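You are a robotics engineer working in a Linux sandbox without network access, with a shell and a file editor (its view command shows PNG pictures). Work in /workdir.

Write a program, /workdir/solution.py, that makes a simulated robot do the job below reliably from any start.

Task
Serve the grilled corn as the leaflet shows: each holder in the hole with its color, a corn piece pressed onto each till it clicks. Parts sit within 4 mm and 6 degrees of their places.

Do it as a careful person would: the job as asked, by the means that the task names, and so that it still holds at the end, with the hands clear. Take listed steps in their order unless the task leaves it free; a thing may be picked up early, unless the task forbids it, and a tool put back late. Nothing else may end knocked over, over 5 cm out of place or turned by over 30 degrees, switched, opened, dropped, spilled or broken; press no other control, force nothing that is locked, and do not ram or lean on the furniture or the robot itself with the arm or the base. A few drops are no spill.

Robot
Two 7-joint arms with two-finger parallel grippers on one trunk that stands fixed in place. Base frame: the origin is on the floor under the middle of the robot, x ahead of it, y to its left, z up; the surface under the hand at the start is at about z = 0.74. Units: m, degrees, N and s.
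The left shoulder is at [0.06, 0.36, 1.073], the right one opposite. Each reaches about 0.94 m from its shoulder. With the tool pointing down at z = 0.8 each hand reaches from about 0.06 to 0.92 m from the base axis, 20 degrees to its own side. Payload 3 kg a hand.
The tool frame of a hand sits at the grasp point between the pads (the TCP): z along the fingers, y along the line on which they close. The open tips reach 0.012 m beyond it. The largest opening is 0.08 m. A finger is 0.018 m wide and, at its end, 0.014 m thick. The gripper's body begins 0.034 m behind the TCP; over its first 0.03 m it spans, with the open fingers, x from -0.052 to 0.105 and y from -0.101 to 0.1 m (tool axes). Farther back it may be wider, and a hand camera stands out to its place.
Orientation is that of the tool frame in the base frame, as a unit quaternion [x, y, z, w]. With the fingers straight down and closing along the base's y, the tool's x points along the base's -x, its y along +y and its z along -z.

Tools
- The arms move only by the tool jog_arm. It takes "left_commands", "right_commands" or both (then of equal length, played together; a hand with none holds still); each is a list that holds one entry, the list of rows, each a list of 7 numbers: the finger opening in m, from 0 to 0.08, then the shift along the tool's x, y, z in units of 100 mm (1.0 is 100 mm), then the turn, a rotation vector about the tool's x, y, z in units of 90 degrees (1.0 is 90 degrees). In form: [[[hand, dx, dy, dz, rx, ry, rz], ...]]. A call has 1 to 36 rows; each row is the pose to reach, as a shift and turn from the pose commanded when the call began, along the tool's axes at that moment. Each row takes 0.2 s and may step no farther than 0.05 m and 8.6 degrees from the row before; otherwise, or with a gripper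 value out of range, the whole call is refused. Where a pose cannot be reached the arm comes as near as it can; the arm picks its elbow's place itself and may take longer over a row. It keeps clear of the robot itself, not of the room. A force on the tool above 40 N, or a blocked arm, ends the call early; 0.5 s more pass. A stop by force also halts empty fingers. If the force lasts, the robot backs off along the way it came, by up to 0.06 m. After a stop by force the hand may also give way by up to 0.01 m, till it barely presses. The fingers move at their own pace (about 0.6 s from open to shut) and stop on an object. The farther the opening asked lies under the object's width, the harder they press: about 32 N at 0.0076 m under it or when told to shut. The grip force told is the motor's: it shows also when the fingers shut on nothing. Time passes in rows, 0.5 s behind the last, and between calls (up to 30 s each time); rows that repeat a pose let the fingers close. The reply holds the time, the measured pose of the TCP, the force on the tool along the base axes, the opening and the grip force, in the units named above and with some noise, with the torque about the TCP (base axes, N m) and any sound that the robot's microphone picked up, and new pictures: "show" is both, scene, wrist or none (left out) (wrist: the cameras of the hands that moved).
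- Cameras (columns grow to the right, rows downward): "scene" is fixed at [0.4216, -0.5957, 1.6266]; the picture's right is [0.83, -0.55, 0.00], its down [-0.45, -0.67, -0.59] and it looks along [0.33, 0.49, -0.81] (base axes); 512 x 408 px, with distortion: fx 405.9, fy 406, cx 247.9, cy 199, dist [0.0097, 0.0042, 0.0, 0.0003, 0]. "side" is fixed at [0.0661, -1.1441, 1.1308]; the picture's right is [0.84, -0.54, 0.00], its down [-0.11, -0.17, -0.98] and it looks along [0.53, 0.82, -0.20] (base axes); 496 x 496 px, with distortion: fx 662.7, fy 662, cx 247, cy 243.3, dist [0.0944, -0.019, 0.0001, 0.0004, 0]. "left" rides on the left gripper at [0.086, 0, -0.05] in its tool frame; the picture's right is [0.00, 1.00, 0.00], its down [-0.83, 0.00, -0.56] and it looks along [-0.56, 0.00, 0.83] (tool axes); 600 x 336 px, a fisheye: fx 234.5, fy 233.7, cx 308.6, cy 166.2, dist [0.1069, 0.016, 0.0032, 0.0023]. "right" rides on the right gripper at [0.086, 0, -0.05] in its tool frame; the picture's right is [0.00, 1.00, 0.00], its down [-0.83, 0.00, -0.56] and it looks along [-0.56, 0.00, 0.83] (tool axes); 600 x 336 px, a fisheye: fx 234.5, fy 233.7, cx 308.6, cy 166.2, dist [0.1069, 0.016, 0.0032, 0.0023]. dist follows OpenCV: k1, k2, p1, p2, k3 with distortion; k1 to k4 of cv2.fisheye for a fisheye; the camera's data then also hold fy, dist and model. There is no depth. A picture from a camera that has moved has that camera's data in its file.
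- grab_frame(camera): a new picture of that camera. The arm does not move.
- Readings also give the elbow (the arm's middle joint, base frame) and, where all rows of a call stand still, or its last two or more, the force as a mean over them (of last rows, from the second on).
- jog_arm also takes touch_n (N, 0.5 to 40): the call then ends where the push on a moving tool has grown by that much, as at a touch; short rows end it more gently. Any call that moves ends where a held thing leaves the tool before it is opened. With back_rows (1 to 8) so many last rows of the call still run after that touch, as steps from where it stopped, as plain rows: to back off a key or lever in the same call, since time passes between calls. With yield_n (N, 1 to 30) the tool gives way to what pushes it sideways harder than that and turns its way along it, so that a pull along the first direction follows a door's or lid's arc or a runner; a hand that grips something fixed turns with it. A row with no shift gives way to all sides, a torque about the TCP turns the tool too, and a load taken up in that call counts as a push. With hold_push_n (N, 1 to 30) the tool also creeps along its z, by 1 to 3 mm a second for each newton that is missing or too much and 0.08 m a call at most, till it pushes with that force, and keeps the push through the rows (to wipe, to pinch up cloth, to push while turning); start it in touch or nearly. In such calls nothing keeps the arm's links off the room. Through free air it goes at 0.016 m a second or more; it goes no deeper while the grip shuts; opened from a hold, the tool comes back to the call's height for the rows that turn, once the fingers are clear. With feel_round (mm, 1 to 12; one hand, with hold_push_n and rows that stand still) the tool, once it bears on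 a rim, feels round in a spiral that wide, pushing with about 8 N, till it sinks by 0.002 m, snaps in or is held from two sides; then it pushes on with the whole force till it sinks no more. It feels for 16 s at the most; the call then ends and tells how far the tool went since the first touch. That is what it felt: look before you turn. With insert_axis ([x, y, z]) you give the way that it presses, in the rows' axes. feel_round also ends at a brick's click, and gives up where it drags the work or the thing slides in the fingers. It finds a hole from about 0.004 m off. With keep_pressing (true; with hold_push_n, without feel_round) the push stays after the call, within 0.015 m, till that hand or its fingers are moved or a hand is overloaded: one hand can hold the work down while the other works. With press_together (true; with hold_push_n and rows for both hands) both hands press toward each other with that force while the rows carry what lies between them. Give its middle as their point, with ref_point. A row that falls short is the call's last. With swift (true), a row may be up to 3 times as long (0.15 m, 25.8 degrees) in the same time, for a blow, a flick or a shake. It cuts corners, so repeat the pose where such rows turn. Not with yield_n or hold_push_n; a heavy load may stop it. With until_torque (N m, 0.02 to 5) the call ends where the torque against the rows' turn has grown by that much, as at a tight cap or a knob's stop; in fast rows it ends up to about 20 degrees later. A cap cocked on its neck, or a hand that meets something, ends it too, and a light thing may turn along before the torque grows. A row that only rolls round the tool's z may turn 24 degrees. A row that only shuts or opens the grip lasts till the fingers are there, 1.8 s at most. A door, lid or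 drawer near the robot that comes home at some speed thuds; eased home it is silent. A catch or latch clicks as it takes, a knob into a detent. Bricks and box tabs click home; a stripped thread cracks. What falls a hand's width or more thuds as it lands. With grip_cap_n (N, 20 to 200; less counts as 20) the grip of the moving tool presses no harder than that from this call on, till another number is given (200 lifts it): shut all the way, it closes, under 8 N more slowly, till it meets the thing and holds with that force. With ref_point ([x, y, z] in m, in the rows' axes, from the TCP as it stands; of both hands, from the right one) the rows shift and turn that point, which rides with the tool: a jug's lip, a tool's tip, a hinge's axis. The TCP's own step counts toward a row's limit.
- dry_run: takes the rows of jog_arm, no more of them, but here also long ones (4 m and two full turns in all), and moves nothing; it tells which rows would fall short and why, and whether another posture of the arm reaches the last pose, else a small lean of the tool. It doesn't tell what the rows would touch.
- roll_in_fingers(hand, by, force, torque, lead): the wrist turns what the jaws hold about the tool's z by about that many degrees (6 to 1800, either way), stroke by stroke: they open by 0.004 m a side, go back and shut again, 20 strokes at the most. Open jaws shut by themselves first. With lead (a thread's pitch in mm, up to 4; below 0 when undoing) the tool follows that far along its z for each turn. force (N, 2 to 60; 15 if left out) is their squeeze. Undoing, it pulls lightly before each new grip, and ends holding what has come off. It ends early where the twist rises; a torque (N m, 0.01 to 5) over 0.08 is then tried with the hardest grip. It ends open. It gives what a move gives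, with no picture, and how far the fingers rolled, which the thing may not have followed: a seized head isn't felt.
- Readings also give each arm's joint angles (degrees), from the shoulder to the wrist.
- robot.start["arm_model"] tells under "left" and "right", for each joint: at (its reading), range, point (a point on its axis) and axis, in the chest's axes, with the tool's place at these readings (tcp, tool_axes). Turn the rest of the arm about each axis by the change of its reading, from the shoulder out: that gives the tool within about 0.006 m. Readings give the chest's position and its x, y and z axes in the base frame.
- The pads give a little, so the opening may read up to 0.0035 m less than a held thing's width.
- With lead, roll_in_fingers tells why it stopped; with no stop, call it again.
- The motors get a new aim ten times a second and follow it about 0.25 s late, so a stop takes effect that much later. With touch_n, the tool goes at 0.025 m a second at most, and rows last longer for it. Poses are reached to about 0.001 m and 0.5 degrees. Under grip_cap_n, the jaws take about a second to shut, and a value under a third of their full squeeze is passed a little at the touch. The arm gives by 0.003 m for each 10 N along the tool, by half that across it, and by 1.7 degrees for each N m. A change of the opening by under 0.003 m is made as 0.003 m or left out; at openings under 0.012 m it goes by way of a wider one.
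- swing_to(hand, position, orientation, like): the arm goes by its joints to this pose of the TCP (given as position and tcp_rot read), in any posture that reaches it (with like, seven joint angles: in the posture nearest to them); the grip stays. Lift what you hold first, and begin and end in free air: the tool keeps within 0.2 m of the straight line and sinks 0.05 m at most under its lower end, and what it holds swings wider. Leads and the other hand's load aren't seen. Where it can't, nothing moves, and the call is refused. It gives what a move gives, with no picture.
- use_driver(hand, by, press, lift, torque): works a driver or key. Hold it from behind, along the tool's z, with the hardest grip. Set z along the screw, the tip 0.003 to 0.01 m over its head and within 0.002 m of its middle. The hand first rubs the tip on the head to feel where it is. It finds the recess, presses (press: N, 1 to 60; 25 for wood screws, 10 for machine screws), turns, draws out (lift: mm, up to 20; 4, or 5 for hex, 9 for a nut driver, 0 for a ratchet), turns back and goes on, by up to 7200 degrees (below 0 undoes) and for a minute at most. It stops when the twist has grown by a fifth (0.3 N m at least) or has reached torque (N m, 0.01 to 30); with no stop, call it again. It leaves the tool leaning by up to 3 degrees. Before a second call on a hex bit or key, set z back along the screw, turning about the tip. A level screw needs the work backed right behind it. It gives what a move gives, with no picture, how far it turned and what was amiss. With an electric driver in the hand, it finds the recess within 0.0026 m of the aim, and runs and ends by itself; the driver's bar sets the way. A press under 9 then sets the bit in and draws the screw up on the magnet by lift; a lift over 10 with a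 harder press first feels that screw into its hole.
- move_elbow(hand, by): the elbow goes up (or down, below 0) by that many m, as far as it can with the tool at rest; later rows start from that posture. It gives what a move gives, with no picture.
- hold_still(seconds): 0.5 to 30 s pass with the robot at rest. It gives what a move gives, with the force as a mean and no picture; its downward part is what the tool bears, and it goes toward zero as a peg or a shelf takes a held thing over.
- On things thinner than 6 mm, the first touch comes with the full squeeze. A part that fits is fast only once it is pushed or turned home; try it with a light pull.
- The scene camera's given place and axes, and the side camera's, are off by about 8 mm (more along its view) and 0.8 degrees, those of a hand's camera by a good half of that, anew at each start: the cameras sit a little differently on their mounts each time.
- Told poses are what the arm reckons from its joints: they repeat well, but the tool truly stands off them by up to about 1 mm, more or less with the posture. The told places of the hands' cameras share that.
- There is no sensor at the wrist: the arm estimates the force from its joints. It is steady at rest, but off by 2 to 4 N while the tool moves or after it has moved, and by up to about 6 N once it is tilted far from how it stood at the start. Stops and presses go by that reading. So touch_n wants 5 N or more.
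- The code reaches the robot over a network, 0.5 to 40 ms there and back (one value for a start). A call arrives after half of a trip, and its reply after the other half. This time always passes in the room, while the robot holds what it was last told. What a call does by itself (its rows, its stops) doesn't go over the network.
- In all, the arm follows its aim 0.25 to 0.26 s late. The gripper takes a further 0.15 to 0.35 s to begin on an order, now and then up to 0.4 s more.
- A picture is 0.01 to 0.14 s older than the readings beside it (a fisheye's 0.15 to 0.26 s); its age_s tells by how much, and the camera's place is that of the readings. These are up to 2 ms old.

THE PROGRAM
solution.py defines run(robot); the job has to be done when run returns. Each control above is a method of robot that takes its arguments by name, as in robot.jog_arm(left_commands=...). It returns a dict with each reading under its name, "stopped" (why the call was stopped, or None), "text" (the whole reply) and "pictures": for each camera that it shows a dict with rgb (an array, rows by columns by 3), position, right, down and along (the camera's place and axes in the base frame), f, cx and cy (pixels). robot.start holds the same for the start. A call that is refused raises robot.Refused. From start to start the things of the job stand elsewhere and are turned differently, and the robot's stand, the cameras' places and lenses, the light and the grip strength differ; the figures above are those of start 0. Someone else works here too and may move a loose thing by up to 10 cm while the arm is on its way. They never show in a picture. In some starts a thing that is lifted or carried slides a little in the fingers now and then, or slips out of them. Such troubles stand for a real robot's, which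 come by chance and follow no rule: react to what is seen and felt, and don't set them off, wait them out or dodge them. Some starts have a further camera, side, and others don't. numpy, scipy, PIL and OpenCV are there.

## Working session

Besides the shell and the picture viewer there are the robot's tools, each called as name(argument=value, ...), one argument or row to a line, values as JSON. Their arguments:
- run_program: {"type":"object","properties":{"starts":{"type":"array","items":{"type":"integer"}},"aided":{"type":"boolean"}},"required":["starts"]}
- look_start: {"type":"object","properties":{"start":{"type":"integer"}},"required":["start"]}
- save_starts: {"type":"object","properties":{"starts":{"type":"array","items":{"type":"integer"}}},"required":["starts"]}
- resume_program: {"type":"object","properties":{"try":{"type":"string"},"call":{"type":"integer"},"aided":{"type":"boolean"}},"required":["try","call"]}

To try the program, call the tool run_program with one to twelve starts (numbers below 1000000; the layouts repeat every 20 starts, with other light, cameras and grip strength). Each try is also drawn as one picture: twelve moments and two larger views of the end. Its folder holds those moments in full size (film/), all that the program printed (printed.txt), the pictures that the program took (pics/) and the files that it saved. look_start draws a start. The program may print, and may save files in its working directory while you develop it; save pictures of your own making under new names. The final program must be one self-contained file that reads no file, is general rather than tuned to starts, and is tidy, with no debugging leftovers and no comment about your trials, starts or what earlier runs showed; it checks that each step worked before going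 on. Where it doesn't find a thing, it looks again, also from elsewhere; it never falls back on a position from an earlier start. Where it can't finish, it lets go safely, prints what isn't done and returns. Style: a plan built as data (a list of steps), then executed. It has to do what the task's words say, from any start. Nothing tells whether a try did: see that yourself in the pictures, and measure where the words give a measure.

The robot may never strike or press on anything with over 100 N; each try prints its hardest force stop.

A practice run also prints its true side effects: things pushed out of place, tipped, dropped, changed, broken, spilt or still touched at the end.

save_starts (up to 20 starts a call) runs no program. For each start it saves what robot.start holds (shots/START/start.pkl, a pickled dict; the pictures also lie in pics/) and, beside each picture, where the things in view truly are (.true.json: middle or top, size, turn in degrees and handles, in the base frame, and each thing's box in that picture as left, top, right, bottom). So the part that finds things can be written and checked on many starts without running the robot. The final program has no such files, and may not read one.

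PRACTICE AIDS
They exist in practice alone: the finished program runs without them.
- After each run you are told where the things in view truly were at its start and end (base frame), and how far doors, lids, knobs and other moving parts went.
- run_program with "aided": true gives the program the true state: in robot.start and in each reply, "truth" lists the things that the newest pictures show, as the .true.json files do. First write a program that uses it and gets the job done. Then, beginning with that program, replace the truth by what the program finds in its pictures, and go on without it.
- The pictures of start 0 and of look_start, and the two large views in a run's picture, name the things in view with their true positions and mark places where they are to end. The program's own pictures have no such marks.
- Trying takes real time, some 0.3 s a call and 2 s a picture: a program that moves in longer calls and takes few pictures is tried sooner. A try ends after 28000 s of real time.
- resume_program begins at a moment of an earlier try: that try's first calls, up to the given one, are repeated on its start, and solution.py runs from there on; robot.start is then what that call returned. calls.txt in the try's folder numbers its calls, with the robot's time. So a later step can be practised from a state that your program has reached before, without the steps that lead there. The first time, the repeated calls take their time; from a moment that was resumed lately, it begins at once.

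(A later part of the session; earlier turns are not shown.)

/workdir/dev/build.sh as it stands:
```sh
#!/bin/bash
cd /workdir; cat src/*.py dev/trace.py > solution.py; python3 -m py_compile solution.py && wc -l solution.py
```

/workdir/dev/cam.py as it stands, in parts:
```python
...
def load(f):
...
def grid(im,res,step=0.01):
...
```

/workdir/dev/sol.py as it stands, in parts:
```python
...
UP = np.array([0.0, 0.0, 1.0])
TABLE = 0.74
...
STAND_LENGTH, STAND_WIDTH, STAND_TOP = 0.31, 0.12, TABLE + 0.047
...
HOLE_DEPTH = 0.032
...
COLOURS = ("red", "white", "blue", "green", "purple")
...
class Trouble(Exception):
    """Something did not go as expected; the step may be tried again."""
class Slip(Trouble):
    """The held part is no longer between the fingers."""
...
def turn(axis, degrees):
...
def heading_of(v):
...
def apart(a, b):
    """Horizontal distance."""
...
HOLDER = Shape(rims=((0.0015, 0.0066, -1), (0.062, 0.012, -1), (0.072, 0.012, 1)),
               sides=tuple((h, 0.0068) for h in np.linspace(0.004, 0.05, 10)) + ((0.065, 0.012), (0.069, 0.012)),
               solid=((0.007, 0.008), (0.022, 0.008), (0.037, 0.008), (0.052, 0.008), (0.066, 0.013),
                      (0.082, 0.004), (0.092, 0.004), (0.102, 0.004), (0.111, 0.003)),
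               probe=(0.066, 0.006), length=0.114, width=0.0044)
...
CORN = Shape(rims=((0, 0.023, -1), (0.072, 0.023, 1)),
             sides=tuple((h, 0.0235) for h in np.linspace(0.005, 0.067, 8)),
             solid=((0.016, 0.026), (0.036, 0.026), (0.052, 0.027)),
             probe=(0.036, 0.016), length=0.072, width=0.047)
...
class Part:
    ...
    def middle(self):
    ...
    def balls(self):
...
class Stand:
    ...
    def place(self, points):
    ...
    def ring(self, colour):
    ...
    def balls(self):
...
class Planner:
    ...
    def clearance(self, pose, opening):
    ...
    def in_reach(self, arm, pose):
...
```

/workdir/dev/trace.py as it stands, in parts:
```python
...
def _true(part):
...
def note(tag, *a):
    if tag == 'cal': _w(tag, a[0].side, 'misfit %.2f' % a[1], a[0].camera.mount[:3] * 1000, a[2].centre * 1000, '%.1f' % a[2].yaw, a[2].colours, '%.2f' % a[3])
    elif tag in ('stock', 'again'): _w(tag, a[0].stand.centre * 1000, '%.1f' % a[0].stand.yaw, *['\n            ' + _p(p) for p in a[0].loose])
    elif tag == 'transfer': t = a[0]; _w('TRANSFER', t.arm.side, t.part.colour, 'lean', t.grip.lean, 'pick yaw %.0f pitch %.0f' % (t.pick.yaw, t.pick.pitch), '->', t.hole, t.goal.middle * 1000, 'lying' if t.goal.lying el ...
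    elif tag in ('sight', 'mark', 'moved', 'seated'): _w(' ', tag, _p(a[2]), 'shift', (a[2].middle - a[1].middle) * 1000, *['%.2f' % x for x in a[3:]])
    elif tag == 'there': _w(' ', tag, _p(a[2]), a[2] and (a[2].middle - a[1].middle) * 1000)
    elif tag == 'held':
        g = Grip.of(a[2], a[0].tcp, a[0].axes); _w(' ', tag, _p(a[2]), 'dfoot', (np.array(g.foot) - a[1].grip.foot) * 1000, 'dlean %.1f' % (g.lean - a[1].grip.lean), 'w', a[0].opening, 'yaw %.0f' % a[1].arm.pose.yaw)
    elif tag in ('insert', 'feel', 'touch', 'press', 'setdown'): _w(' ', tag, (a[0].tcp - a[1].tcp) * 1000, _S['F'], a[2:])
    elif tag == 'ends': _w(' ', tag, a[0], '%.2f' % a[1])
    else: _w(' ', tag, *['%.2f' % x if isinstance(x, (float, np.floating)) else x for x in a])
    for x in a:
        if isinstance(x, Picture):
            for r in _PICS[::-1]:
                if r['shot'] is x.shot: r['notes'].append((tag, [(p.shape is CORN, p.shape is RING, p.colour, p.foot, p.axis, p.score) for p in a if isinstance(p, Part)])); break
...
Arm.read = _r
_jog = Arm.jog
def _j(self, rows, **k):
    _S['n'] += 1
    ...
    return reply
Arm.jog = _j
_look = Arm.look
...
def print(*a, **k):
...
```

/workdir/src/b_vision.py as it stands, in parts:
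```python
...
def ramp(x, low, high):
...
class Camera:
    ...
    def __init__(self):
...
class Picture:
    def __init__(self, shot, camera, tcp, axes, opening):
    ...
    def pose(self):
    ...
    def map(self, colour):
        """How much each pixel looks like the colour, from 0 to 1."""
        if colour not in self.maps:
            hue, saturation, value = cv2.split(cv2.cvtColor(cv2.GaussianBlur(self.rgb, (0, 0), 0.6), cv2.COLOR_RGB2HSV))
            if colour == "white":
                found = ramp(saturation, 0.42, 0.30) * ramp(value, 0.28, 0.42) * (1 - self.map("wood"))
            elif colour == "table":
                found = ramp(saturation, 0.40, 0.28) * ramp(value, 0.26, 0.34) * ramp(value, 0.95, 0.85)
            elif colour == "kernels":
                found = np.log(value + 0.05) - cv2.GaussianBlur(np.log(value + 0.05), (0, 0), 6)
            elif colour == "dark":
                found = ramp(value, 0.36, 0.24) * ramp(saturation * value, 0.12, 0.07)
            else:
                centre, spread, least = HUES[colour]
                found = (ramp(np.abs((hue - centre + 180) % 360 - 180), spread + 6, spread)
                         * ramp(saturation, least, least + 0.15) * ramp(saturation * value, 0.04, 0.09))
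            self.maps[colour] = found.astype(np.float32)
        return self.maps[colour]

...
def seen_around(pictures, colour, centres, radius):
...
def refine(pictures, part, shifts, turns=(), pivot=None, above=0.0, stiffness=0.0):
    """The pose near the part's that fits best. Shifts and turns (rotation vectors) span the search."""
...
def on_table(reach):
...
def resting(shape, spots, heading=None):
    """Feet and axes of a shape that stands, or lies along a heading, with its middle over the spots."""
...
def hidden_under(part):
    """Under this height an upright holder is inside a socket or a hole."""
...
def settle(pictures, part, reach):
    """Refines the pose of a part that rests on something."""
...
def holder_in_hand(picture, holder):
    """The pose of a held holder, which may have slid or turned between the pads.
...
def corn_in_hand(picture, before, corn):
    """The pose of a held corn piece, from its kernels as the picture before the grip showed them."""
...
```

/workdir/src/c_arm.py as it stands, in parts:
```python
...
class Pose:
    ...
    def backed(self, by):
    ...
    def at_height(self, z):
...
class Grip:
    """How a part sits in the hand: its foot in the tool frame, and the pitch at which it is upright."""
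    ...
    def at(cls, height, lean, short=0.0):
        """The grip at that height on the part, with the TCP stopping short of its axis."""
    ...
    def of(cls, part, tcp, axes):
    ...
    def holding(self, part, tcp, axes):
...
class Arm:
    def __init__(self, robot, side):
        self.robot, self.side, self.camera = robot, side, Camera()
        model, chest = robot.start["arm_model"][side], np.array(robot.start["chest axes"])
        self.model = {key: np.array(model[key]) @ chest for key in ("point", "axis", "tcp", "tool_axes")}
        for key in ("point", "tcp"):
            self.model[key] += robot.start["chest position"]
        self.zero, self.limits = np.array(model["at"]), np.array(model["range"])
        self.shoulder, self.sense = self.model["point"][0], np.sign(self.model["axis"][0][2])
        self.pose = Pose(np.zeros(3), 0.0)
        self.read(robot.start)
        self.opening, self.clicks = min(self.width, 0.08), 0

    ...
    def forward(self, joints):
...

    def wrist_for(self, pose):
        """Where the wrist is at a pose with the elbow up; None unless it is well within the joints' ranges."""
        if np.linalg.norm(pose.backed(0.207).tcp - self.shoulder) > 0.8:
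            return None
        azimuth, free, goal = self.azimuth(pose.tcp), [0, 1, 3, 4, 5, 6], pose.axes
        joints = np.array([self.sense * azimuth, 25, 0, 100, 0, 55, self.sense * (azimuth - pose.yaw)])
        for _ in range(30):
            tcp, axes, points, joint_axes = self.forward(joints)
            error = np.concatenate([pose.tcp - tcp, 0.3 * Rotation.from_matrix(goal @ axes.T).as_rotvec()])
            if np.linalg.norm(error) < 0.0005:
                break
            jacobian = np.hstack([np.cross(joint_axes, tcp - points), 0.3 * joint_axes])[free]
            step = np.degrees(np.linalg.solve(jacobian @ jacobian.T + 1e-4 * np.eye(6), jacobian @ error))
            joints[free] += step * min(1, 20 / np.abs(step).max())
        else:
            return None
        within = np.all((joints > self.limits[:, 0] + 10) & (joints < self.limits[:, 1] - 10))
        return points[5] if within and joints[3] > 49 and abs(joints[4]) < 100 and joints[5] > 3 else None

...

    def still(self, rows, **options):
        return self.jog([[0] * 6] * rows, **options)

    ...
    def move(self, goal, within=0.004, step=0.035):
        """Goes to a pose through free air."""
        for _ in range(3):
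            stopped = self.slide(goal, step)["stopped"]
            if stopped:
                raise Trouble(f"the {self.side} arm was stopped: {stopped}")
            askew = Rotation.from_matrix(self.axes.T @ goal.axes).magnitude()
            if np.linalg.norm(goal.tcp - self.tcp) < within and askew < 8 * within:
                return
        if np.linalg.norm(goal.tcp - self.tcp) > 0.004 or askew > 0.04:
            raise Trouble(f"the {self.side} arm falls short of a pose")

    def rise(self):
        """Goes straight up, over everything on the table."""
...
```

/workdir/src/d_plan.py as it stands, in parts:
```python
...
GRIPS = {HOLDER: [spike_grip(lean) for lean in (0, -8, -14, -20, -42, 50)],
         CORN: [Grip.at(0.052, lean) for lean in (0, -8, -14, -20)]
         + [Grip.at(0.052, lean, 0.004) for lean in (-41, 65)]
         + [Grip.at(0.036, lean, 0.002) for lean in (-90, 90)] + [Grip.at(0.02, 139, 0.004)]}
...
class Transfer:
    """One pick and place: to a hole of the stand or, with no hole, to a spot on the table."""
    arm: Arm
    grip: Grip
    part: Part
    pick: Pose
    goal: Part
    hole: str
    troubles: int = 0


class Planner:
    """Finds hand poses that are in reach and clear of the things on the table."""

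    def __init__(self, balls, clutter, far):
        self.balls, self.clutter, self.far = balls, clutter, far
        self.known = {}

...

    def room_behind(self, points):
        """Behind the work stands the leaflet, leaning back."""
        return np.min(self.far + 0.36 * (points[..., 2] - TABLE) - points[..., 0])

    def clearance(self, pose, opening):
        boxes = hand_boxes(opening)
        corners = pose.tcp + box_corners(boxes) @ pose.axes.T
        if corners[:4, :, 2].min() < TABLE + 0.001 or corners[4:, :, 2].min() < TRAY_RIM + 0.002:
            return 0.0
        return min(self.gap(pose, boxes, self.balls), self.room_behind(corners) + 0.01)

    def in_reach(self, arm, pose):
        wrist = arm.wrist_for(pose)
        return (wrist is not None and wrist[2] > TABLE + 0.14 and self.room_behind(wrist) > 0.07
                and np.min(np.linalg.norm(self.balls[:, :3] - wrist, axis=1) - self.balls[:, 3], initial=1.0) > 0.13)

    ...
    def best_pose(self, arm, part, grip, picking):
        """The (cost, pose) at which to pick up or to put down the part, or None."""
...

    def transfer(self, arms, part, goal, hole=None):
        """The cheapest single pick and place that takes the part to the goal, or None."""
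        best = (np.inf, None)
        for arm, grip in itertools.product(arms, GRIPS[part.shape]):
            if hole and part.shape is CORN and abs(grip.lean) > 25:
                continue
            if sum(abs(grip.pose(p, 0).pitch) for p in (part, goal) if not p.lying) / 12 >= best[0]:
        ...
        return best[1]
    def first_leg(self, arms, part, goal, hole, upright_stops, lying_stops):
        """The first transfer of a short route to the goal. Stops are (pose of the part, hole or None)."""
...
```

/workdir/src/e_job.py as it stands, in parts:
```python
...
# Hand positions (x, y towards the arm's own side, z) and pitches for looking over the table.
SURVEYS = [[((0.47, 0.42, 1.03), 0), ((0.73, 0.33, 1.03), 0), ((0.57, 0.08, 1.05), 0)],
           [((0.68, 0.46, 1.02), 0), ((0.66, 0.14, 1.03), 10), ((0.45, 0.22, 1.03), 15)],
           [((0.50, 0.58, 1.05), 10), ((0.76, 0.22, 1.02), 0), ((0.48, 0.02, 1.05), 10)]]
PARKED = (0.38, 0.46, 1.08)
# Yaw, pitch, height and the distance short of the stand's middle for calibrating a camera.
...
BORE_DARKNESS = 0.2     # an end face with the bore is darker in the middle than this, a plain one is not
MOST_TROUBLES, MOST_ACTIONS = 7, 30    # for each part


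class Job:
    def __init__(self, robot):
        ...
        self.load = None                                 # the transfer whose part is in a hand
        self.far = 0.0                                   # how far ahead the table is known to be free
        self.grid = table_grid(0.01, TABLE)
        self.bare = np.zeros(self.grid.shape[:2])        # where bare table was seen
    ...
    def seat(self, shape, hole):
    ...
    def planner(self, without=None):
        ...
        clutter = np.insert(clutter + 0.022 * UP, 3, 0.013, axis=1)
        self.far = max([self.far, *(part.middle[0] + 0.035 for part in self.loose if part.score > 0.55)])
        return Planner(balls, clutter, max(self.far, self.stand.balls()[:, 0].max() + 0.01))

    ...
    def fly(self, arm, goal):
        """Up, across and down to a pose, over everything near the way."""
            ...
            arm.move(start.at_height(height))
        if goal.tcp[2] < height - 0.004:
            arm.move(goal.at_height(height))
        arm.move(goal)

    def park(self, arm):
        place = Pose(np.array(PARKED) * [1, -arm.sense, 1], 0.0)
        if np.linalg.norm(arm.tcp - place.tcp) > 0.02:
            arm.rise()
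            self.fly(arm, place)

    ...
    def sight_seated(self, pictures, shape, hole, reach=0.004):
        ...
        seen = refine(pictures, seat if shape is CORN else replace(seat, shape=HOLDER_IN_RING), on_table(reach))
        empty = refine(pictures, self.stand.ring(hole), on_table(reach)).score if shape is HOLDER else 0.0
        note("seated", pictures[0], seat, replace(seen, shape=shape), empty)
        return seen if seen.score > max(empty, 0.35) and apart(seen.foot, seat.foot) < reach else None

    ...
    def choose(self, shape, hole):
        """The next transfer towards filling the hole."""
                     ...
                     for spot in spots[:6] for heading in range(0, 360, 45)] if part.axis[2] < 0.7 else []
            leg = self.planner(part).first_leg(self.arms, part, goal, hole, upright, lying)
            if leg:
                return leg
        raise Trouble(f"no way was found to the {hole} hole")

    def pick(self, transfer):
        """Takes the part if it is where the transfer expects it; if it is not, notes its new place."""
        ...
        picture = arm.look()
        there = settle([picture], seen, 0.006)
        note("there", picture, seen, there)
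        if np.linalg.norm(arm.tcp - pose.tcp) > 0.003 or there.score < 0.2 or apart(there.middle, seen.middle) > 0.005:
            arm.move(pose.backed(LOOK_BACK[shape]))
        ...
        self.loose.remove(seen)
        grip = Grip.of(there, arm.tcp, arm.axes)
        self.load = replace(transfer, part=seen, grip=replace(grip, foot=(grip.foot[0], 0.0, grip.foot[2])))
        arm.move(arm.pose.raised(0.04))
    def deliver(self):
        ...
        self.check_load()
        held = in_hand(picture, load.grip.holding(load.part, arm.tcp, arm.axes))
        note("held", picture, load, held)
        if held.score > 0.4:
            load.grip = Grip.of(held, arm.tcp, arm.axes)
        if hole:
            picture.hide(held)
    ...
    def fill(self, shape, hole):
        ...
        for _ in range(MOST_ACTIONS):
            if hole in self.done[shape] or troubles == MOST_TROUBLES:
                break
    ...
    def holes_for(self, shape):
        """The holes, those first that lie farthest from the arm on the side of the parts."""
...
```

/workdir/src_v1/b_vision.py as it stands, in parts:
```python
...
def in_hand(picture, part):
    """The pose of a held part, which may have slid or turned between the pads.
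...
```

View /workdir/view/a.png

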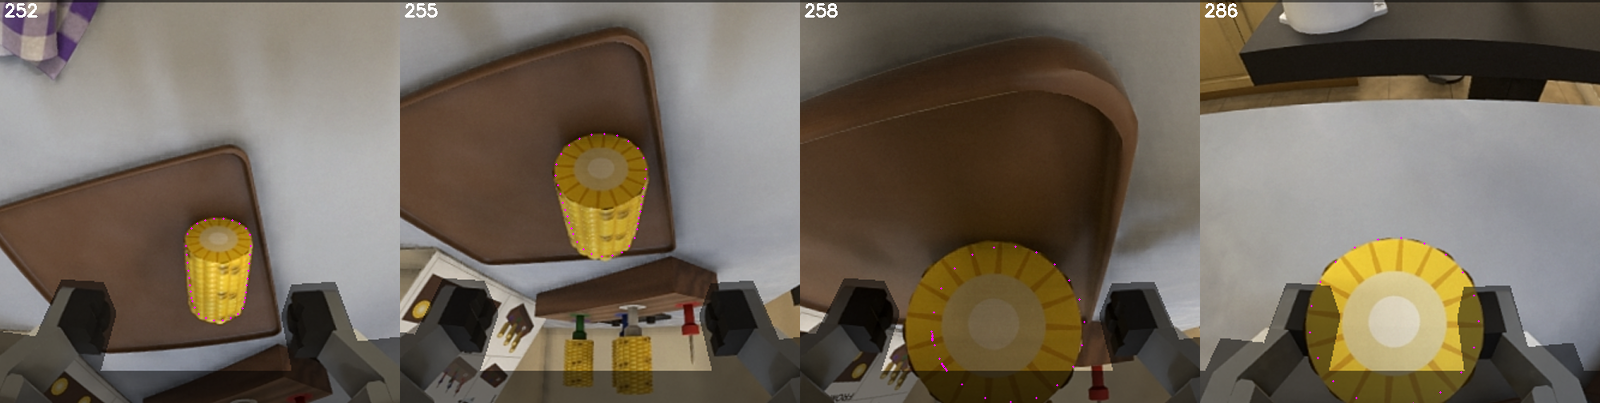

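```bash
cd /workdir; python3 - <<'E'
def sub(f,*pairs):
    s=open(f).read()
    for a,b in pairs:
        assert s.count(a)==1,(f,a,s.count(a)); s=s.replace(a,b)
    open(f,'w').write(s)
sub('src/b_vision.py',
('''            hue, saturation, value = cv2.split(cv2.cvtColor(cv2.GaussianBlur(self.rgb, (0, 0), 0.6), cv2.COLOR_RGB2HSV))
''','''            rgb = cv2.GaussianBlur(self.rgb, (0, 0), 0.6)
            hue, saturation, value = cv2.split(cv2.cvtColor(rgb, cv2.COLOR_RGB2HSV))
            not_lilac = ramp((rgb[..., ::2].min(-1) - rgb[..., 1]) / (value + 0.01), 0.06, 0.03)
'''),
('* (1 - self.map("wood"))','* (1 - self.map("wood")) * not_lilac'),
('ramp(value, 0.95, 0.85)','ramp(value, 0.95, 0.85) * not_lilac'))
s=open('src/c_arm.py').read()
a=s.index("    def wrist_for"); b=s.index("    def still(")
s=s[:a]+'''    def joints_for(self, pose):
        """The joint angles for a pose with the elbow on top, or None."""
        if np.linalg.norm(pose.backed(0.207).tcp - self.shoulder) > 0.8:
            return None
        azimuth, free, goal = self.azimuth(pose.tcp), [0, 1, 3, 4, 5, 6], pose.axes
        joints = np.array([self.sense * azimuth, 25, 0, 100, 0, 55, self.sense * (azimuth - pose.yaw)])
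        for _ in range(30):
            tcp, axes, points, joint_axes = self.forward(joints)
            error = np.concatenate([pose.tcp - tcp, 0.3 * Rotation.from_matrix(goal @ axes.T).as_rotvec()])
            if np.linalg.norm(error) < 0.0005:
                return joints
            jacobian = np.hstack([np.cross(joint_axes, tcp - points), 0.3 * joint_axes])[free]
            step = np.degrees(np.linalg.solve(jacobian @ jacobian.T + 1e-4 * np.eye(6), jacobian @ error))
            joints[free] += step * min(1, 20 / np.abs(step).max())
        return None

    def wrist_for(self, pose):
        """Where the wrist is at a pose; None if a joint is near its limit, or the elbow or wrist nearly straight."""
        joints = self.joints_for(pose)
        if joints is None or np.any(joints < self.limits[:, 0] + 10) or np.any(joints > self.limits[:, 1] - 10):
            return None
        return self.forward(joints)[2][5] if joints[3] > 49 and abs(joints[4]) < 100 and joints[5] > 14 else None

    # -- moving

    def read(self, reply):
        self.tcp, self.width = np.array(reply[self.side + "_position"]), reply[self.side + "_width"]
        self.axes, self.joints = Rotation.from_quat(reply[self.side + "_tcp_rot"]).as_matrix(), reply[self.side + "_joint angles"]
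        yaw = self.pose.yaw + (heading_of(self.axes[:, 1]) - 90 - self.pose.yaw + 180) % 360 - 180
        self.pose = Pose(self.tcp, yaw, np.degrees(np.arctan2(self.axes[2, 0], -self.axes[2, 2])))

    def command(self, control, **arguments):
        try:
            reply = control(**arguments)
        except self.robot.Refused as refusal:
            raise Trouble(f"a move was refused: {refusal}") from refusal
        self.read(reply)
        self.clicks += "snap" in reply["text"]
        if "left the tool" in (reply["stopped"] or ""):
            raise Slip("the part slipped out of the fingers")
        return reply

    def jog(self, rows, **options):
        commands = {self.side + "_commands": [[[float(v) for v in (self.opening, *row)] for row in rows]]}
        return self.command(self.robot.jog_arm, **commands, **options)

    def straighten(self):
        """The elbow drifts sideways over many moves; this brings it back on top while the hand stays."""
        like = self.joints_for(self.pose) if abs(self.joints[2]) > 12 else None
        if like is not None and abs(like[0] - self.joints[0]) < 90:
            self.command(self.robot.swing_to, hand=self.side, position=self.tcp.tolist(),
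                         orientation=Rotation.from_matrix(self.axes).as_quat().tolist(), like=like.tolist())

'''+s[b:]
open('src/c_arm.py','w').write(s)
sub('src/c_arm.py',
("self.opening, self.clicks = min(self.width, 0.08), 0","self.opening, self.clicks, self.bumps = min(self.width, 0.08), 0, 0"),
('''            if stopped:
                raise Trouble''','''            if stopped:
                self.bumps += 1
                raise Trouble'''))
sub('src/d_plan.py',
('''    def __init__(self, balls, clutter, far):
        self.balls, self.clutter, self.far = balls, clutter, far''','''    def __init__(self, balls, clutter, far, left):
        self.balls, self.clutter, self.far, self.left = balls, clutter, far, left'''),
('''    def room_behind(self, points):
        """Behind the work stands the leaflet, leaning back."""
        return np.min(self.far + 0.36 * (points[..., 2] - TABLE) - points[..., 0])''','''    def room(self, points):
        """How far the points keep from the leaflet, which leans back behind the work, and from the wall on the left."""
        return min(np.min(self.far + 0.36 * (points[..., 2] - TABLE) - points[..., 0]), np.min(self.left - points[..., 1]))'''),
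("self.room_behind(corners)","self.room(corners)"),("self.room_behind(wrist)","self.room(wrist)"),
('''            if hole and part.shape is CORN and abs(grip.lean) > 25:
''','''            if abs(grip.lean) > 25 and ((hole and part.shape is CORN) or not (part.lying or goal.lying)):
'''),
("    troubles: int = 0\n","    first_sight: tuple = ()    # the picture just before the grip, and the part in it\n    troubles: int = 0\n"))
sub('src/e_job.py',
('''SURVEYS = [[((0.47, 0.42, 1.03), 0), ((0.73, 0.33, 1.03), 0), ((0.57, 0.08, 1.05), 0)],
           [((0.68, 0.46, 1.02), 0), ((0.66, 0.14, 1.03), 10), ((0.45, 0.22, 1.03), 15)],
           [((0.50, 0.58, 1.05), 10), ((0.76, 0.22, 1.02), 0), ((0.48, 0.02, 1.05), 10)]]
PARKED = (0.38, 0.46, 1.08)''','''SURVEYS = [[((0.52, 0.42, 1.03), 0), ((0.73, 0.33, 1.03), 0), ((0.57, 0.08, 1.05), 0)],
           [((0.68, 0.44, 1.02), 0), ((0.66, 0.14, 1.03), 10), ((0.50, 0.22, 1.03), 15)],
           [((0.58, 0.44, 1.05), 15), ((0.76, 0.22, 1.02), 0), ((0.48, 0.02, 1.05), 10)]]
PARKED = {"left": np.array([0.55, 0.44, 1.08]), "right": np.array([0.55, -0.5, 1.08])}'''),
("MOST_TROUBLES, MOST_ACTIONS = 7, 30    # for each part","MOST_TROUBLES, MOST_ACTIONS = 7, 30    # for each part\nMOST_BUMPS = 2          # after so many stops in what should be free air, the job is given up"),
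('''        self.far = 0.0                                   # how far ahead the table is known to be free
''','''        self.far, self.left = 0.0, 0.57                  # how far ahead and to the left there is known to be room
'''),
('''        self.far = max([self.far, *(part.middle[0] + 0.035 for part in self.loose if part.score > 0.55)])
        return Planner(balls, clutter, max(self.far, self.stand.balls()[:, 0].max() + 0.01))''','''        for x, y, _ in (part.middle for part in self.loose if part.score > 0.55):
            self.far, self.left = max(self.far, x + 0.035), max(self.left, y + 0.15)
        return Planner(balls, clutter, max(self.far, self.stand.balls()[:, 0].max() + 0.01), self.left)'''),
('''        if goal.tcp[2] < height - 0.004:
            arm.move(goal.at_height(height))
        arm.move(goal)
''','''        for pose in (goal.at_height(height), goal) if goal.tcp[2] < height - 0.004 else (goal,):
            if height:
                arm.straighten()
            arm.move(pose)
'''),
('''        place = Pose(np.array(PARKED) * [1, -arm.sense, 1], 0.0)
        if np.linalg.norm(arm.tcp - place.tcp) > 0.02:
            arm.rise()
            self.fly(arm, place)''','''        if np.linalg.norm(arm.tcp - PARKED[arm.side]) > 0.02:
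            arm.rise()
            self.fly(arm, Pose(PARKED[arm.side], 0.0))'''),
('''        empty = refine(pictures, self.stand.ring(hole), on_table(reach)).score if shape is HOLDER else 0.0
        note("seated", pictures[0], seat, replace(seen, shape=shape), empty)
        return seen if seen.score > max(empty, 0.35) and apart(seen.foot, seat.foot) < reach else None''','''        filled = shape is CORN or seen_around(pictures, hole, seen.at(HOLE_DEPTH)[None], 0.004)[0] > 0.4
        note("seated", pictures[0], seat, replace(seen, shape=shape), seen_around(pictures, hole, seen.at(HOLE_DEPTH)[None], 0.004)[0])
        return seen if filled and seen.score > 0.4 and apart(seen.foot, seat.foot) < reach else None'''),
('''        there = settle([picture], seen, 0.006)
''','''        there = refine([picture], seen, on_table(0.006), above=hidden_under(seen))
'''),
("apart(there.middle, seen.middle) > 0.005:","apart(there.middle, seen.middle) > 0.006:"),
('''        grip = Grip.of(there, arm.tcp, arm.axes)
        self.load = replace(transfer, part=seen, grip=replace(grip, foot=(grip.foot[0], 0.0, grip.foot[2])))''','''        grip = Grip.of(seen if seen.lying else there, arm.tcp, arm.axes)
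        self.load = replace(transfer, part=seen, grip=replace(grip, foot=(grip.foot[0], 0.0, grip.foot[2])),
                            first_sight=(picture, there))'''),
('''        held = in_hand(picture, load.grip.holding(load.part, arm.tcp, arm.axes))
        note("held", picture, load, held)
        if held.score > 0.4:
            load.grip = Grip.of(held, arm.tcp, arm.axes)
''','''        held = load.grip.holding(load.part, arm.tcp, arm.axes)
        if load.grip.lean < 25:
            seen = holder_in_hand(picture, held) if shape is HOLDER else corn_in_hand(picture, *load.first_sight)
            note("held", picture, load, seen)
            if seen.score > 0.5:
                held, load.grip = seen, Grip.of(seen, arm.tcp, arm.axes)
'''),
("troubles == MOST_TROUBLES:","troubles == MOST_TROUBLES or sum(arm.bumps for arm in self.arms) >= MOST_BUMPS:"))
sub('dev/trace.py',
("'w', a[0].opening,","'NOM', _true(a[1].grip.holding(a[1].part, a[0].tcp, a[0].axes)),"),
("_jog = Arm.jog\ndef _j(self, rows, **k):","_jog = Arm.command\ndef _j(self, rows, **k):"),("Arm.jog = _j","Arm.command = _j"))
E
cd dev; cat > t11.py <<'E'
from ev import *
import json
def job_for(s):
    class R: start=pickle.load(open(f'../shots/{s}/start.pkl','rb'))
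    T={}
    for f in glob.glob(f'../shots/{s}/pics/*.true.json'):
        J=json.load(open(f)); J=J if isinstance(J,list) else J.get('things',J)
        for t in J: T[(t['name'],tuple(t['centre']))]=t
    T=list(T.values()); job=Job(R)
    t=[t for t in T if 'stand' in t['name']][0]; job.stand=Stand(at_height(t['centre'],STAND_TOP),t['yaw'],COLOURS)
    for t in T:
        c=np.array(t['centre'])
        if 'holder' in t['name']: job.loose.append(Part(HOLDER,t['name'].split()[0],c-.057*UP,UP,.9))
        if 'piece' in t['name']: job.loose.append(Part(CORN,'corn',*resting(CORN,c,None if c[2]>.772 else t['yaw']),.9,True))
    job.bare[:]=1; job.flat[:]=1
    for t in T:
        if 'tray' in t['name'] or 'stand' in t['name'] or 'napkin' in t['name']:
            loc=(job.grid-t['centre'])@turn(UP,t.get('yaw',0)); h=(.155,.06) if 'stand' in t['name'] else (.11,.11)
            job.bare[(abs(loc[...,0])<h[0])&(abs(loc[...,1])<h[1])]=0
    job.bare[job.grid[...,0]<.33]=0
    return job
def play(job,shape,hole):
    out=''
    for _ in range(5):
        t0=time.time()
        try: t=job.choose(shape,hole)
        except Trouble as e: return out+' FAIL'
        pl=job.planner(t.part).best_pose(t.arm,t.goal,t.grip,False)[1]
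        out+=f" {t.arm.side[0]}{t.grip.lean}({t.pick.yaw:.0f}>{pl.yaw:.0f})"+('' if time.time()-t0<10 else '[%.0fs]'%(time.time()-t0)); job.loose.remove(t.part)
        if t.hole==hole: job.done[shape].add(hole); return out+';'
        job.loose.append(t.goal)
    return out+' LOOP'
if __name__=='__main__':
  for s in map(int,sys.argv[1:]):
    job=job_for(s); o=''; n=[sum(p.shape is x for p in job.loose) for x in (HOLDER,CORN)]
    for shape,holes in [(sh,job.holes_for(sh)) for sh in (HOLDER,CORN)]:
        for h in holes: o+=play(job,shape,h)
        o+=' |'
    print(s,n,o,flush=True)
E
(python3 t11.py 0 1 2 3 4 5 6 7 8 9 > /tmp/a.txt 2>&1 &  python3 t11.py 10 11 12 13 14 15 16 17 18 19 > /tmp/b.txt 2>&1; wait); cat /tmp/a.txt /tmp/b.txt
```

```text
0 [5, 5]  l-8(30>-28); l0(-9>-52); l0(-5>-23); l0(-0>-42); l0(-12>-32); | r-8(18>31); r0(3>56); r0(-3>28); r0(-8>51); r-41(70>64) r0(4>22); |
1 [5, 5]  l-8(8>-31); l0(-5>-29); l0(-4>-34); l0(5>-32); l0(1>-24); | r0(14>25); l0(-45>-29); r0(9>31); r0(3>-7); r90(-35>-0) l65(-0>-122) r0(28>39); |
2 [5, 5]  l0(4>-28); l0(-7>-28); l0(-8>-5); l0(-2>-43); l0(3>-6); | r0(10>27); r0(-2>17); r0(5>30); r0(-1>21); r-41(-60>82) r0(22>34); |
3 [5, 5]  l0(-4>-34); l0(5>-26); l0(6>-25); l0(7>-16); l0(-0>-20); | r0(14>42); r0(11>66); r0(6>36); r0(-0>75); l65(-17>-144) r0(20>29); |
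4 [5, 5]  l0(-5>-49) r0(17>12); l0(3>-49) r0(17>16); l-14(-14>-47); r-8(40>16); l0(-9>-49); | r0(-1>16); r0(-1>12); r0(-7>16); r0(-11>12); r-90(55>0) r65(180>-19) r0(-4>17); |
5 [5, 5]  l-20(-25>-30); l0(-7>-26); l0(-6>-30); l0(2>-25); l0(-1>-28); | r-8(27>28); r0(13>67); r0(7>21); r0(2>-30); r-41(78>70) r0(25>25); |
6 [5, 5]  l0(-11>-37); l0(-1>-13); l0(-0>-28); l0(-14>-20); l0(-7>-24); | r0(10>41); r0(10>80); r0(19>27); r0(-2>79); r139(-126>-90) l65(-90>-179) l-8(-59>2); |
7 [5, 5]  l-8(-6>-34); l0(-14>-35); r0(45>23); l0(-11>-49); l0(-4>-73); | r0(6>21); r0(8>11); r0(1>23); r0(-5>15); r139(-108>0) l-41(-180>-14) l-8(-59>11); |
8 [5, 5]  l0(1>-41); l0(-10>-51); l0(-11>-36); l0(1>-59); l0(-5>-28); | r0(9>35); r0(7>11); r0(2>40); r0(-4>17); r65(80>4) l-8(-59>34); |
9 [5, 5]  l-8(-10>-31); l-8(2>-48); l0(-20>-39); l0(-16>-35); l0(-7>-44); | r0(-0>24); r0(-46>26); r0(-6>50); r0(-11>22); r-41(-59>64) r0(4>44); |
10 [5, 5]  l0(7>-36); l0(-3>-0); l0(7>-23); l0(-5>-59); l0(1>-21); | r-8(25>34); r0(13>-5); r0(5>41); r0(-1>92); r-41(139>82) r0(22>37); |
11 [5, 5]  l0(-8>-24); l0(-2>0); l0(-14>-31); l0(-12>-67); l0(-2>-39); | r-8(22>30); r0(9>28); r0(2>18); r0(-4>30); l65(-85>-140) l0(-50>-39); |
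12 [5, 5]  l-8(-5>-34); l0(-14>-32); l0(-17>-37); l0(-4>-34); l0(-10>-41); | r0(4>23); r0(5>-16); r0(-2>37); r0(-8>-15); r139(7>-90) l65(-90>-161) l0(-56>-26); |
13 [5, 5]  l-14(-32>-28); l0(-10>-28); l0(-13>-18); l0(-1>-33); l0(-6>-10); | r-8(18>24); r0(4>14); r0(-2>28); r0(-7>4); r-41(-9>71) r0(11>32); |
14 [5, 5]  l-8(12>-31); l0(4>-35); l0(-11>-32); l0(-5>-37); l0(0>-33); | r0(9>24); r0(11>32); r0(4>-20); r0(-2>41); r65(72>8) l0(-58>-37); |
15 [5, 5]  l0(-9>-36); l0(1>-26); l0(0>-41); l0(-5>-21); l0(-12>-31); | r-8(23>37); r0(11>62); r0(3>33); r0(-3>56); r-41(-99>82) r0(22>27); |
16 [5, 5]  l0(-7>-28); l0(-0>-18); l0(-15>-32); l0(-10>-24); l0(-3>-39); | r0(7>29); r0(-4>28); r0(3>5); r0(-4>34); r-41(-70>85) r0(40>-3); |
17 [5, 5]  l-14(-10>-37); l-8(-2>-27); l0(-1>-29); l0(-13>-5); l0(-7>-26); | r0(3>28); r0(2>79); r0(-3>19); r0(-8>86); l65(-66>-190) r0(4>16); |
18 [5, 5]  l0(9>-26); l0(17>-50); l0(-1>-34); l0(-5>-43); l0(6>-38); | r-20(-62>34); l-8(-44>-56); r0(8>34); r0(3>29); r65(80>-39) r0(21>33); |
19 [5, 5]  l0(11>-24); l0(0>-23); l0(-2>0); l0(11>-30); l0(5>-68); | r-8(15>32); l0(-44>-23); r0(-3>35); r0(4>11); r-41(57>91) r0(46>40); |
```

```bash
cd /workdir; cat > dev/sub.py <<'E'
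def sub(f,*pairs):
    f='/workdir/'+f; s=open(f).read()
    for a,b in pairs:
        assert s.count(a)==1,(f,a,s.count(a)); s=s.replace(a,b)
    open(f,'w').write(s)
def cut(f,a,b,new):
    f='/workdir/'+f; s=open(f).read(); i=s.index(a); j=s.index(b,i) if b else len(s)
    open(f,'w').write(s[:i]+new+s[j:])
E
cd dev; python3 - <<'E'
from sub import *
cut('src/d_plan.py','    def transfer(self',None,'''    def transfer(self, arms, part, goal, hole):
        """The (cost, transfer) of the cheapest single pick and place that takes the part to the goal."""
        best = (np.inf, None)
        for arm, grip in itertools.product(arms, GRIPS[part.shape]):
            if abs(grip.lean) > 25 and ((hole and part.shape is CORN) or not (part.lying or goal.lying)):
                continue
            if sum(abs(grip.pose(p, 0).pitch) for p in (part, goal) if not p.lying) / 12 >= best[0]:
                continue
            pick = self.best_pose(arm, part, grip, picking=True)
            place = pick and self.best_pose(arm, goal, grip, picking=False)
            if place and pick[0] + place[0] < best[0]:
                best = (pick[0] + place[0], Transfer(arm, grip, part, pick[1], goal, hole))
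        return best[0] + 3 * apart(part.middle, goal.middle), best[1]

    def route(self, arms, part, stages):
        """The (cost, first transfer) of the cheapest route through one (pose, hole or None) of each stage."""
        best = (np.inf, None)
        for stop, hole in stages[0]:
            cost, leg = self.transfer(arms, part, stop, hole)
            if cost < best[0] and len(stages) > 1:
                cost += self.route(arms, stop, stages[1:])[0]
            if cost < best[0]:
                best = (cost, leg)
        return best


''')
sub('src/e_job.py',('''            leg = self.planner(part).first_leg(self.arms, part, goal, hole, upright, lying)
            if leg:
                return leg
''','''            planner = self.planner(part)
            for stops in ([], [upright], [lying], [lying, upright]):
                leg = planner.route(self.arms, part, [*stops, [(goal, hole)]])[1]
                if leg:
                    return leg
'''))
sub('dev/t11.py',('<10 else','<5 else'),("print(s,n,o,flush=True)","print(s,' '.join(x for x in o.replace('|','').split(';') if x.count('(')>1),flush=True)"))
E
(python3 t11.py 0 1 2 3 4 5 6 7 8 9 > /tmp/a.txt 2>&1 &  python3 t11.py 10 11 12 13 14 15 16 17 18 19 > /tmp/b.txt 2>&1; wait); cat /tmp/a.txt /tmp/b.txt; ./build.sh
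```

```text
0  r-41(70>64)[11s] r0(4>22)
1  r90(-35>0)[23s] l65(0>-94)[6s] r0(35>39)
2  r-41(-60>82)[13s] r0(22>34)
3  l65(-17>-94)[7s] r0(35>29)
4  l0(-5>-49) r0(17>12)  l0(3>-49) r0(17>16)  r-90(55>-0)[24s] r-41(-0>49)[11s] r0(-11>17)
5  r-41(78>70)[7s] l0(-43>-28)
6  r139(-126>0)[32s] l65(-0>-128)[13s] r0(28>25)
7  r139(-108>45)[34s] r65(45>-20)[13s] r0(-20>26)
8  r65(80>9)[12s] l0(-61>-71)
9  r-41(-59>64)[17s] r0(4>44)
10  r-41(139>70)[11s] r0(25>37)
11  l65(-85>-96)[15s] l0(-51>-39)
12  r139(7>-45)[31s] l65(-45>-96)[11s] r0(37>39)
13  r-41(-9>63)[15s] r0(18>32)
14  r65(72>8)[13s] l0(-58>-37)
15  r65(81>-14)[15s] r0(16>27)
16  r65(110>12)[11s] l0(-56>-39)
17  l65(-66>-127)[16s] r0(23>16)
18  r65(80>7)[11s] r0(7>33)
19  r-41(57>87)[17s] r0(27>40)
1432 solution.py
```

```bash
cd /workdir/dev; cat > t12.py <<'E'
from t11 import *
for s in (6,7,12):
    job=job_for(s); job.done[HOLDER]=set(COLOURS); job.done[CORN]=set(job.holes_for(CORN)[:4]); part=[p for p in job.loose if p.lying][0]; job.loose=[part]
    pl=job.planner(part); arm=job.arms[1]; print(s,part.middle,heading_of(part.axis),pl.far)
    for g in GRIPS[CORN][4:]:
        for t in (-180,0,180):
            p=g.pose(part,arm.azimuth(part.middle)+t)
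            if -43<p.pitch<68: print('  ',g.lean,round(p.yaw),round(p.pitch),'%.3f'%pl.clearance(p,.08),pl.in_reach(arm,p),None if (j:=arm.joints_for(p)) is None else j.round())
E
python3 t12.py
```

```text
6 [ 0.61 -0.4   0.77] 54.0 0.6906416088609519
   -41 54 49 -0.062 True [  8.  50.   0.  91. -34.  79. -27.]
   65 -126 -25 -0.012 False [  2.  39.   0. 109. -25.  51. 147.]
   65 234 -25 -0.012 False [   2.   39.    0.  109.  -25.   51. -213.]
   -90 54 0 0.014 True [ -4.  33.   0. 124.   0.  23. -58.]
   90 -126 0 0.014 False [ -4.  33.   0. 124.   0.  23. 122.]
   90 234 0 0.014 False [  -4.   33.    0.  124.    0.   23. -238.]
   139 -126 49 0.047 True [-15.  34.   0. 125.  92.  45.  29.]
   139 234 49 0.047 False [ -15.   34.    0.  125.   92.   45. -331.]
7 [ 0.57 -0.4   0.77] 72.0 0.7717851645219445
   -41 72 49 -0.006 True [ 10.  40.   0. 111. -47.  66. -27.]
   65 -108 -25 0.081 False [  2.  32.   0. 123. -37.  41. 142.]
   65 252 -25 0.081 False [   2.   32.    0.  123.  -37.   41. -218.]
   -90 72 0 0.126 True [ -4.  29.   0. 132.   0.  19. -76.]
   90 -108 0 0.121 True [ -4.  29.   0. 132.   0.  19. 104.]
   90 252 0 0.121 False [  -4.   29.    0.  132.    0.   19. -256.]
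   139 -108 49 0.141 True [-18.  34.   0. 125.  73.  52.  27.]
   139 252 49 0.141 False [ -18.   34.    0.  125.   73.   52. -333.]
12 [ 0.48 -0.4   0.77] -173.0 0.7781918613749281
   -41 -173 49 0.257 False [-16.  49.   0. 158. -17. -75. 169.]
   -41 187 49 0.257 False [ -16.   49.    0.  158.  -17.  -75. -191.]
   65 7 -25 0.249 False [-13.  28.   0. 162. -15. -35.  -6.]
   -90 -173 0 0.226 False [ -5.  20.   0. 151.   0.   9. 168.]
   -90 187 0 0.226 False [  -5.   20.    0.  151.    0.    9. -192.]
   90 7 0 0.232 False [ -5.  20.   0. 151.   0.   9. -12.]
   139 7 49 0.092 True [ -2.  40.   0. 109.  -7.  79.  -5.]
```

```bash
cd /workdir/dev; python3 - <<'E'
from sub import *
sub('src/c_arm.py',('''        return self.forward(joints)[2][5] if joints[3] > 49 and abs(joints[4]) < 100 and joints[5] > 14 else None''','''        calm = abs(joints[4]) < (100 if joints[5] > 14 else 15)    # a straight wrist must not bend sideways
        return self.forward(joints)[2][5] if joints[3] > 49 and calm else None'''),
("or the elbow or wrist nearly straight","or the elbow nearly straight"))
E
(python3 t11.py 1 4 6 11 > /tmp/a.txt 2>&1 &  python3 t11.py 7 12 3 17 > /tmp/b.txt 2>&1; wait); cat /tmp/a.txt /tmp/b.txt; ./build.sh; cat > summ.sh <<'E'
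#!/bin/bash
# summary of the newest batch
cd /workdir/runs; b=${1:-$(ls | tail -1 | cut -d_ -f1)}
for d in ${b}_*; do echo "== $d $(tail -1 $d/trace.txt)"; grep -E "PRINT|!!|moved|feel|ends|Error|TRANSFER.*(None|lean -?[1-9])" $d/trace.txt | cut -c1-${2:-130} | head -${3:-14}; done
E
chmod +x summ.sh
```

```text
1  r90(-35>45)[37s] l-41(-135>-50) r0(22>39)
4  l0(-5>-49) r0(17>12)  l0(3>-49) r0(17>16)  r-90(55>-0)[30s] r-41(-0>49)[9s] r0(-11>17)
6  r-90(54>0)[33s] r-41(0>64)[12s] r0(4>25)
11  l65(-85>-96)[12s] l0(-51>-39)
7  r-90(72>-0)[34s] r-41(-0>64)[9s] r0(4>26)
12  r90(7>45)[44s] r65(45>-4)[7s] r0(-4>39)
3  l65(-17>-94)[9s] r0(35>29)
17  l65(-66>-127)[14s] r0(23>16)
1433 solution.py
```

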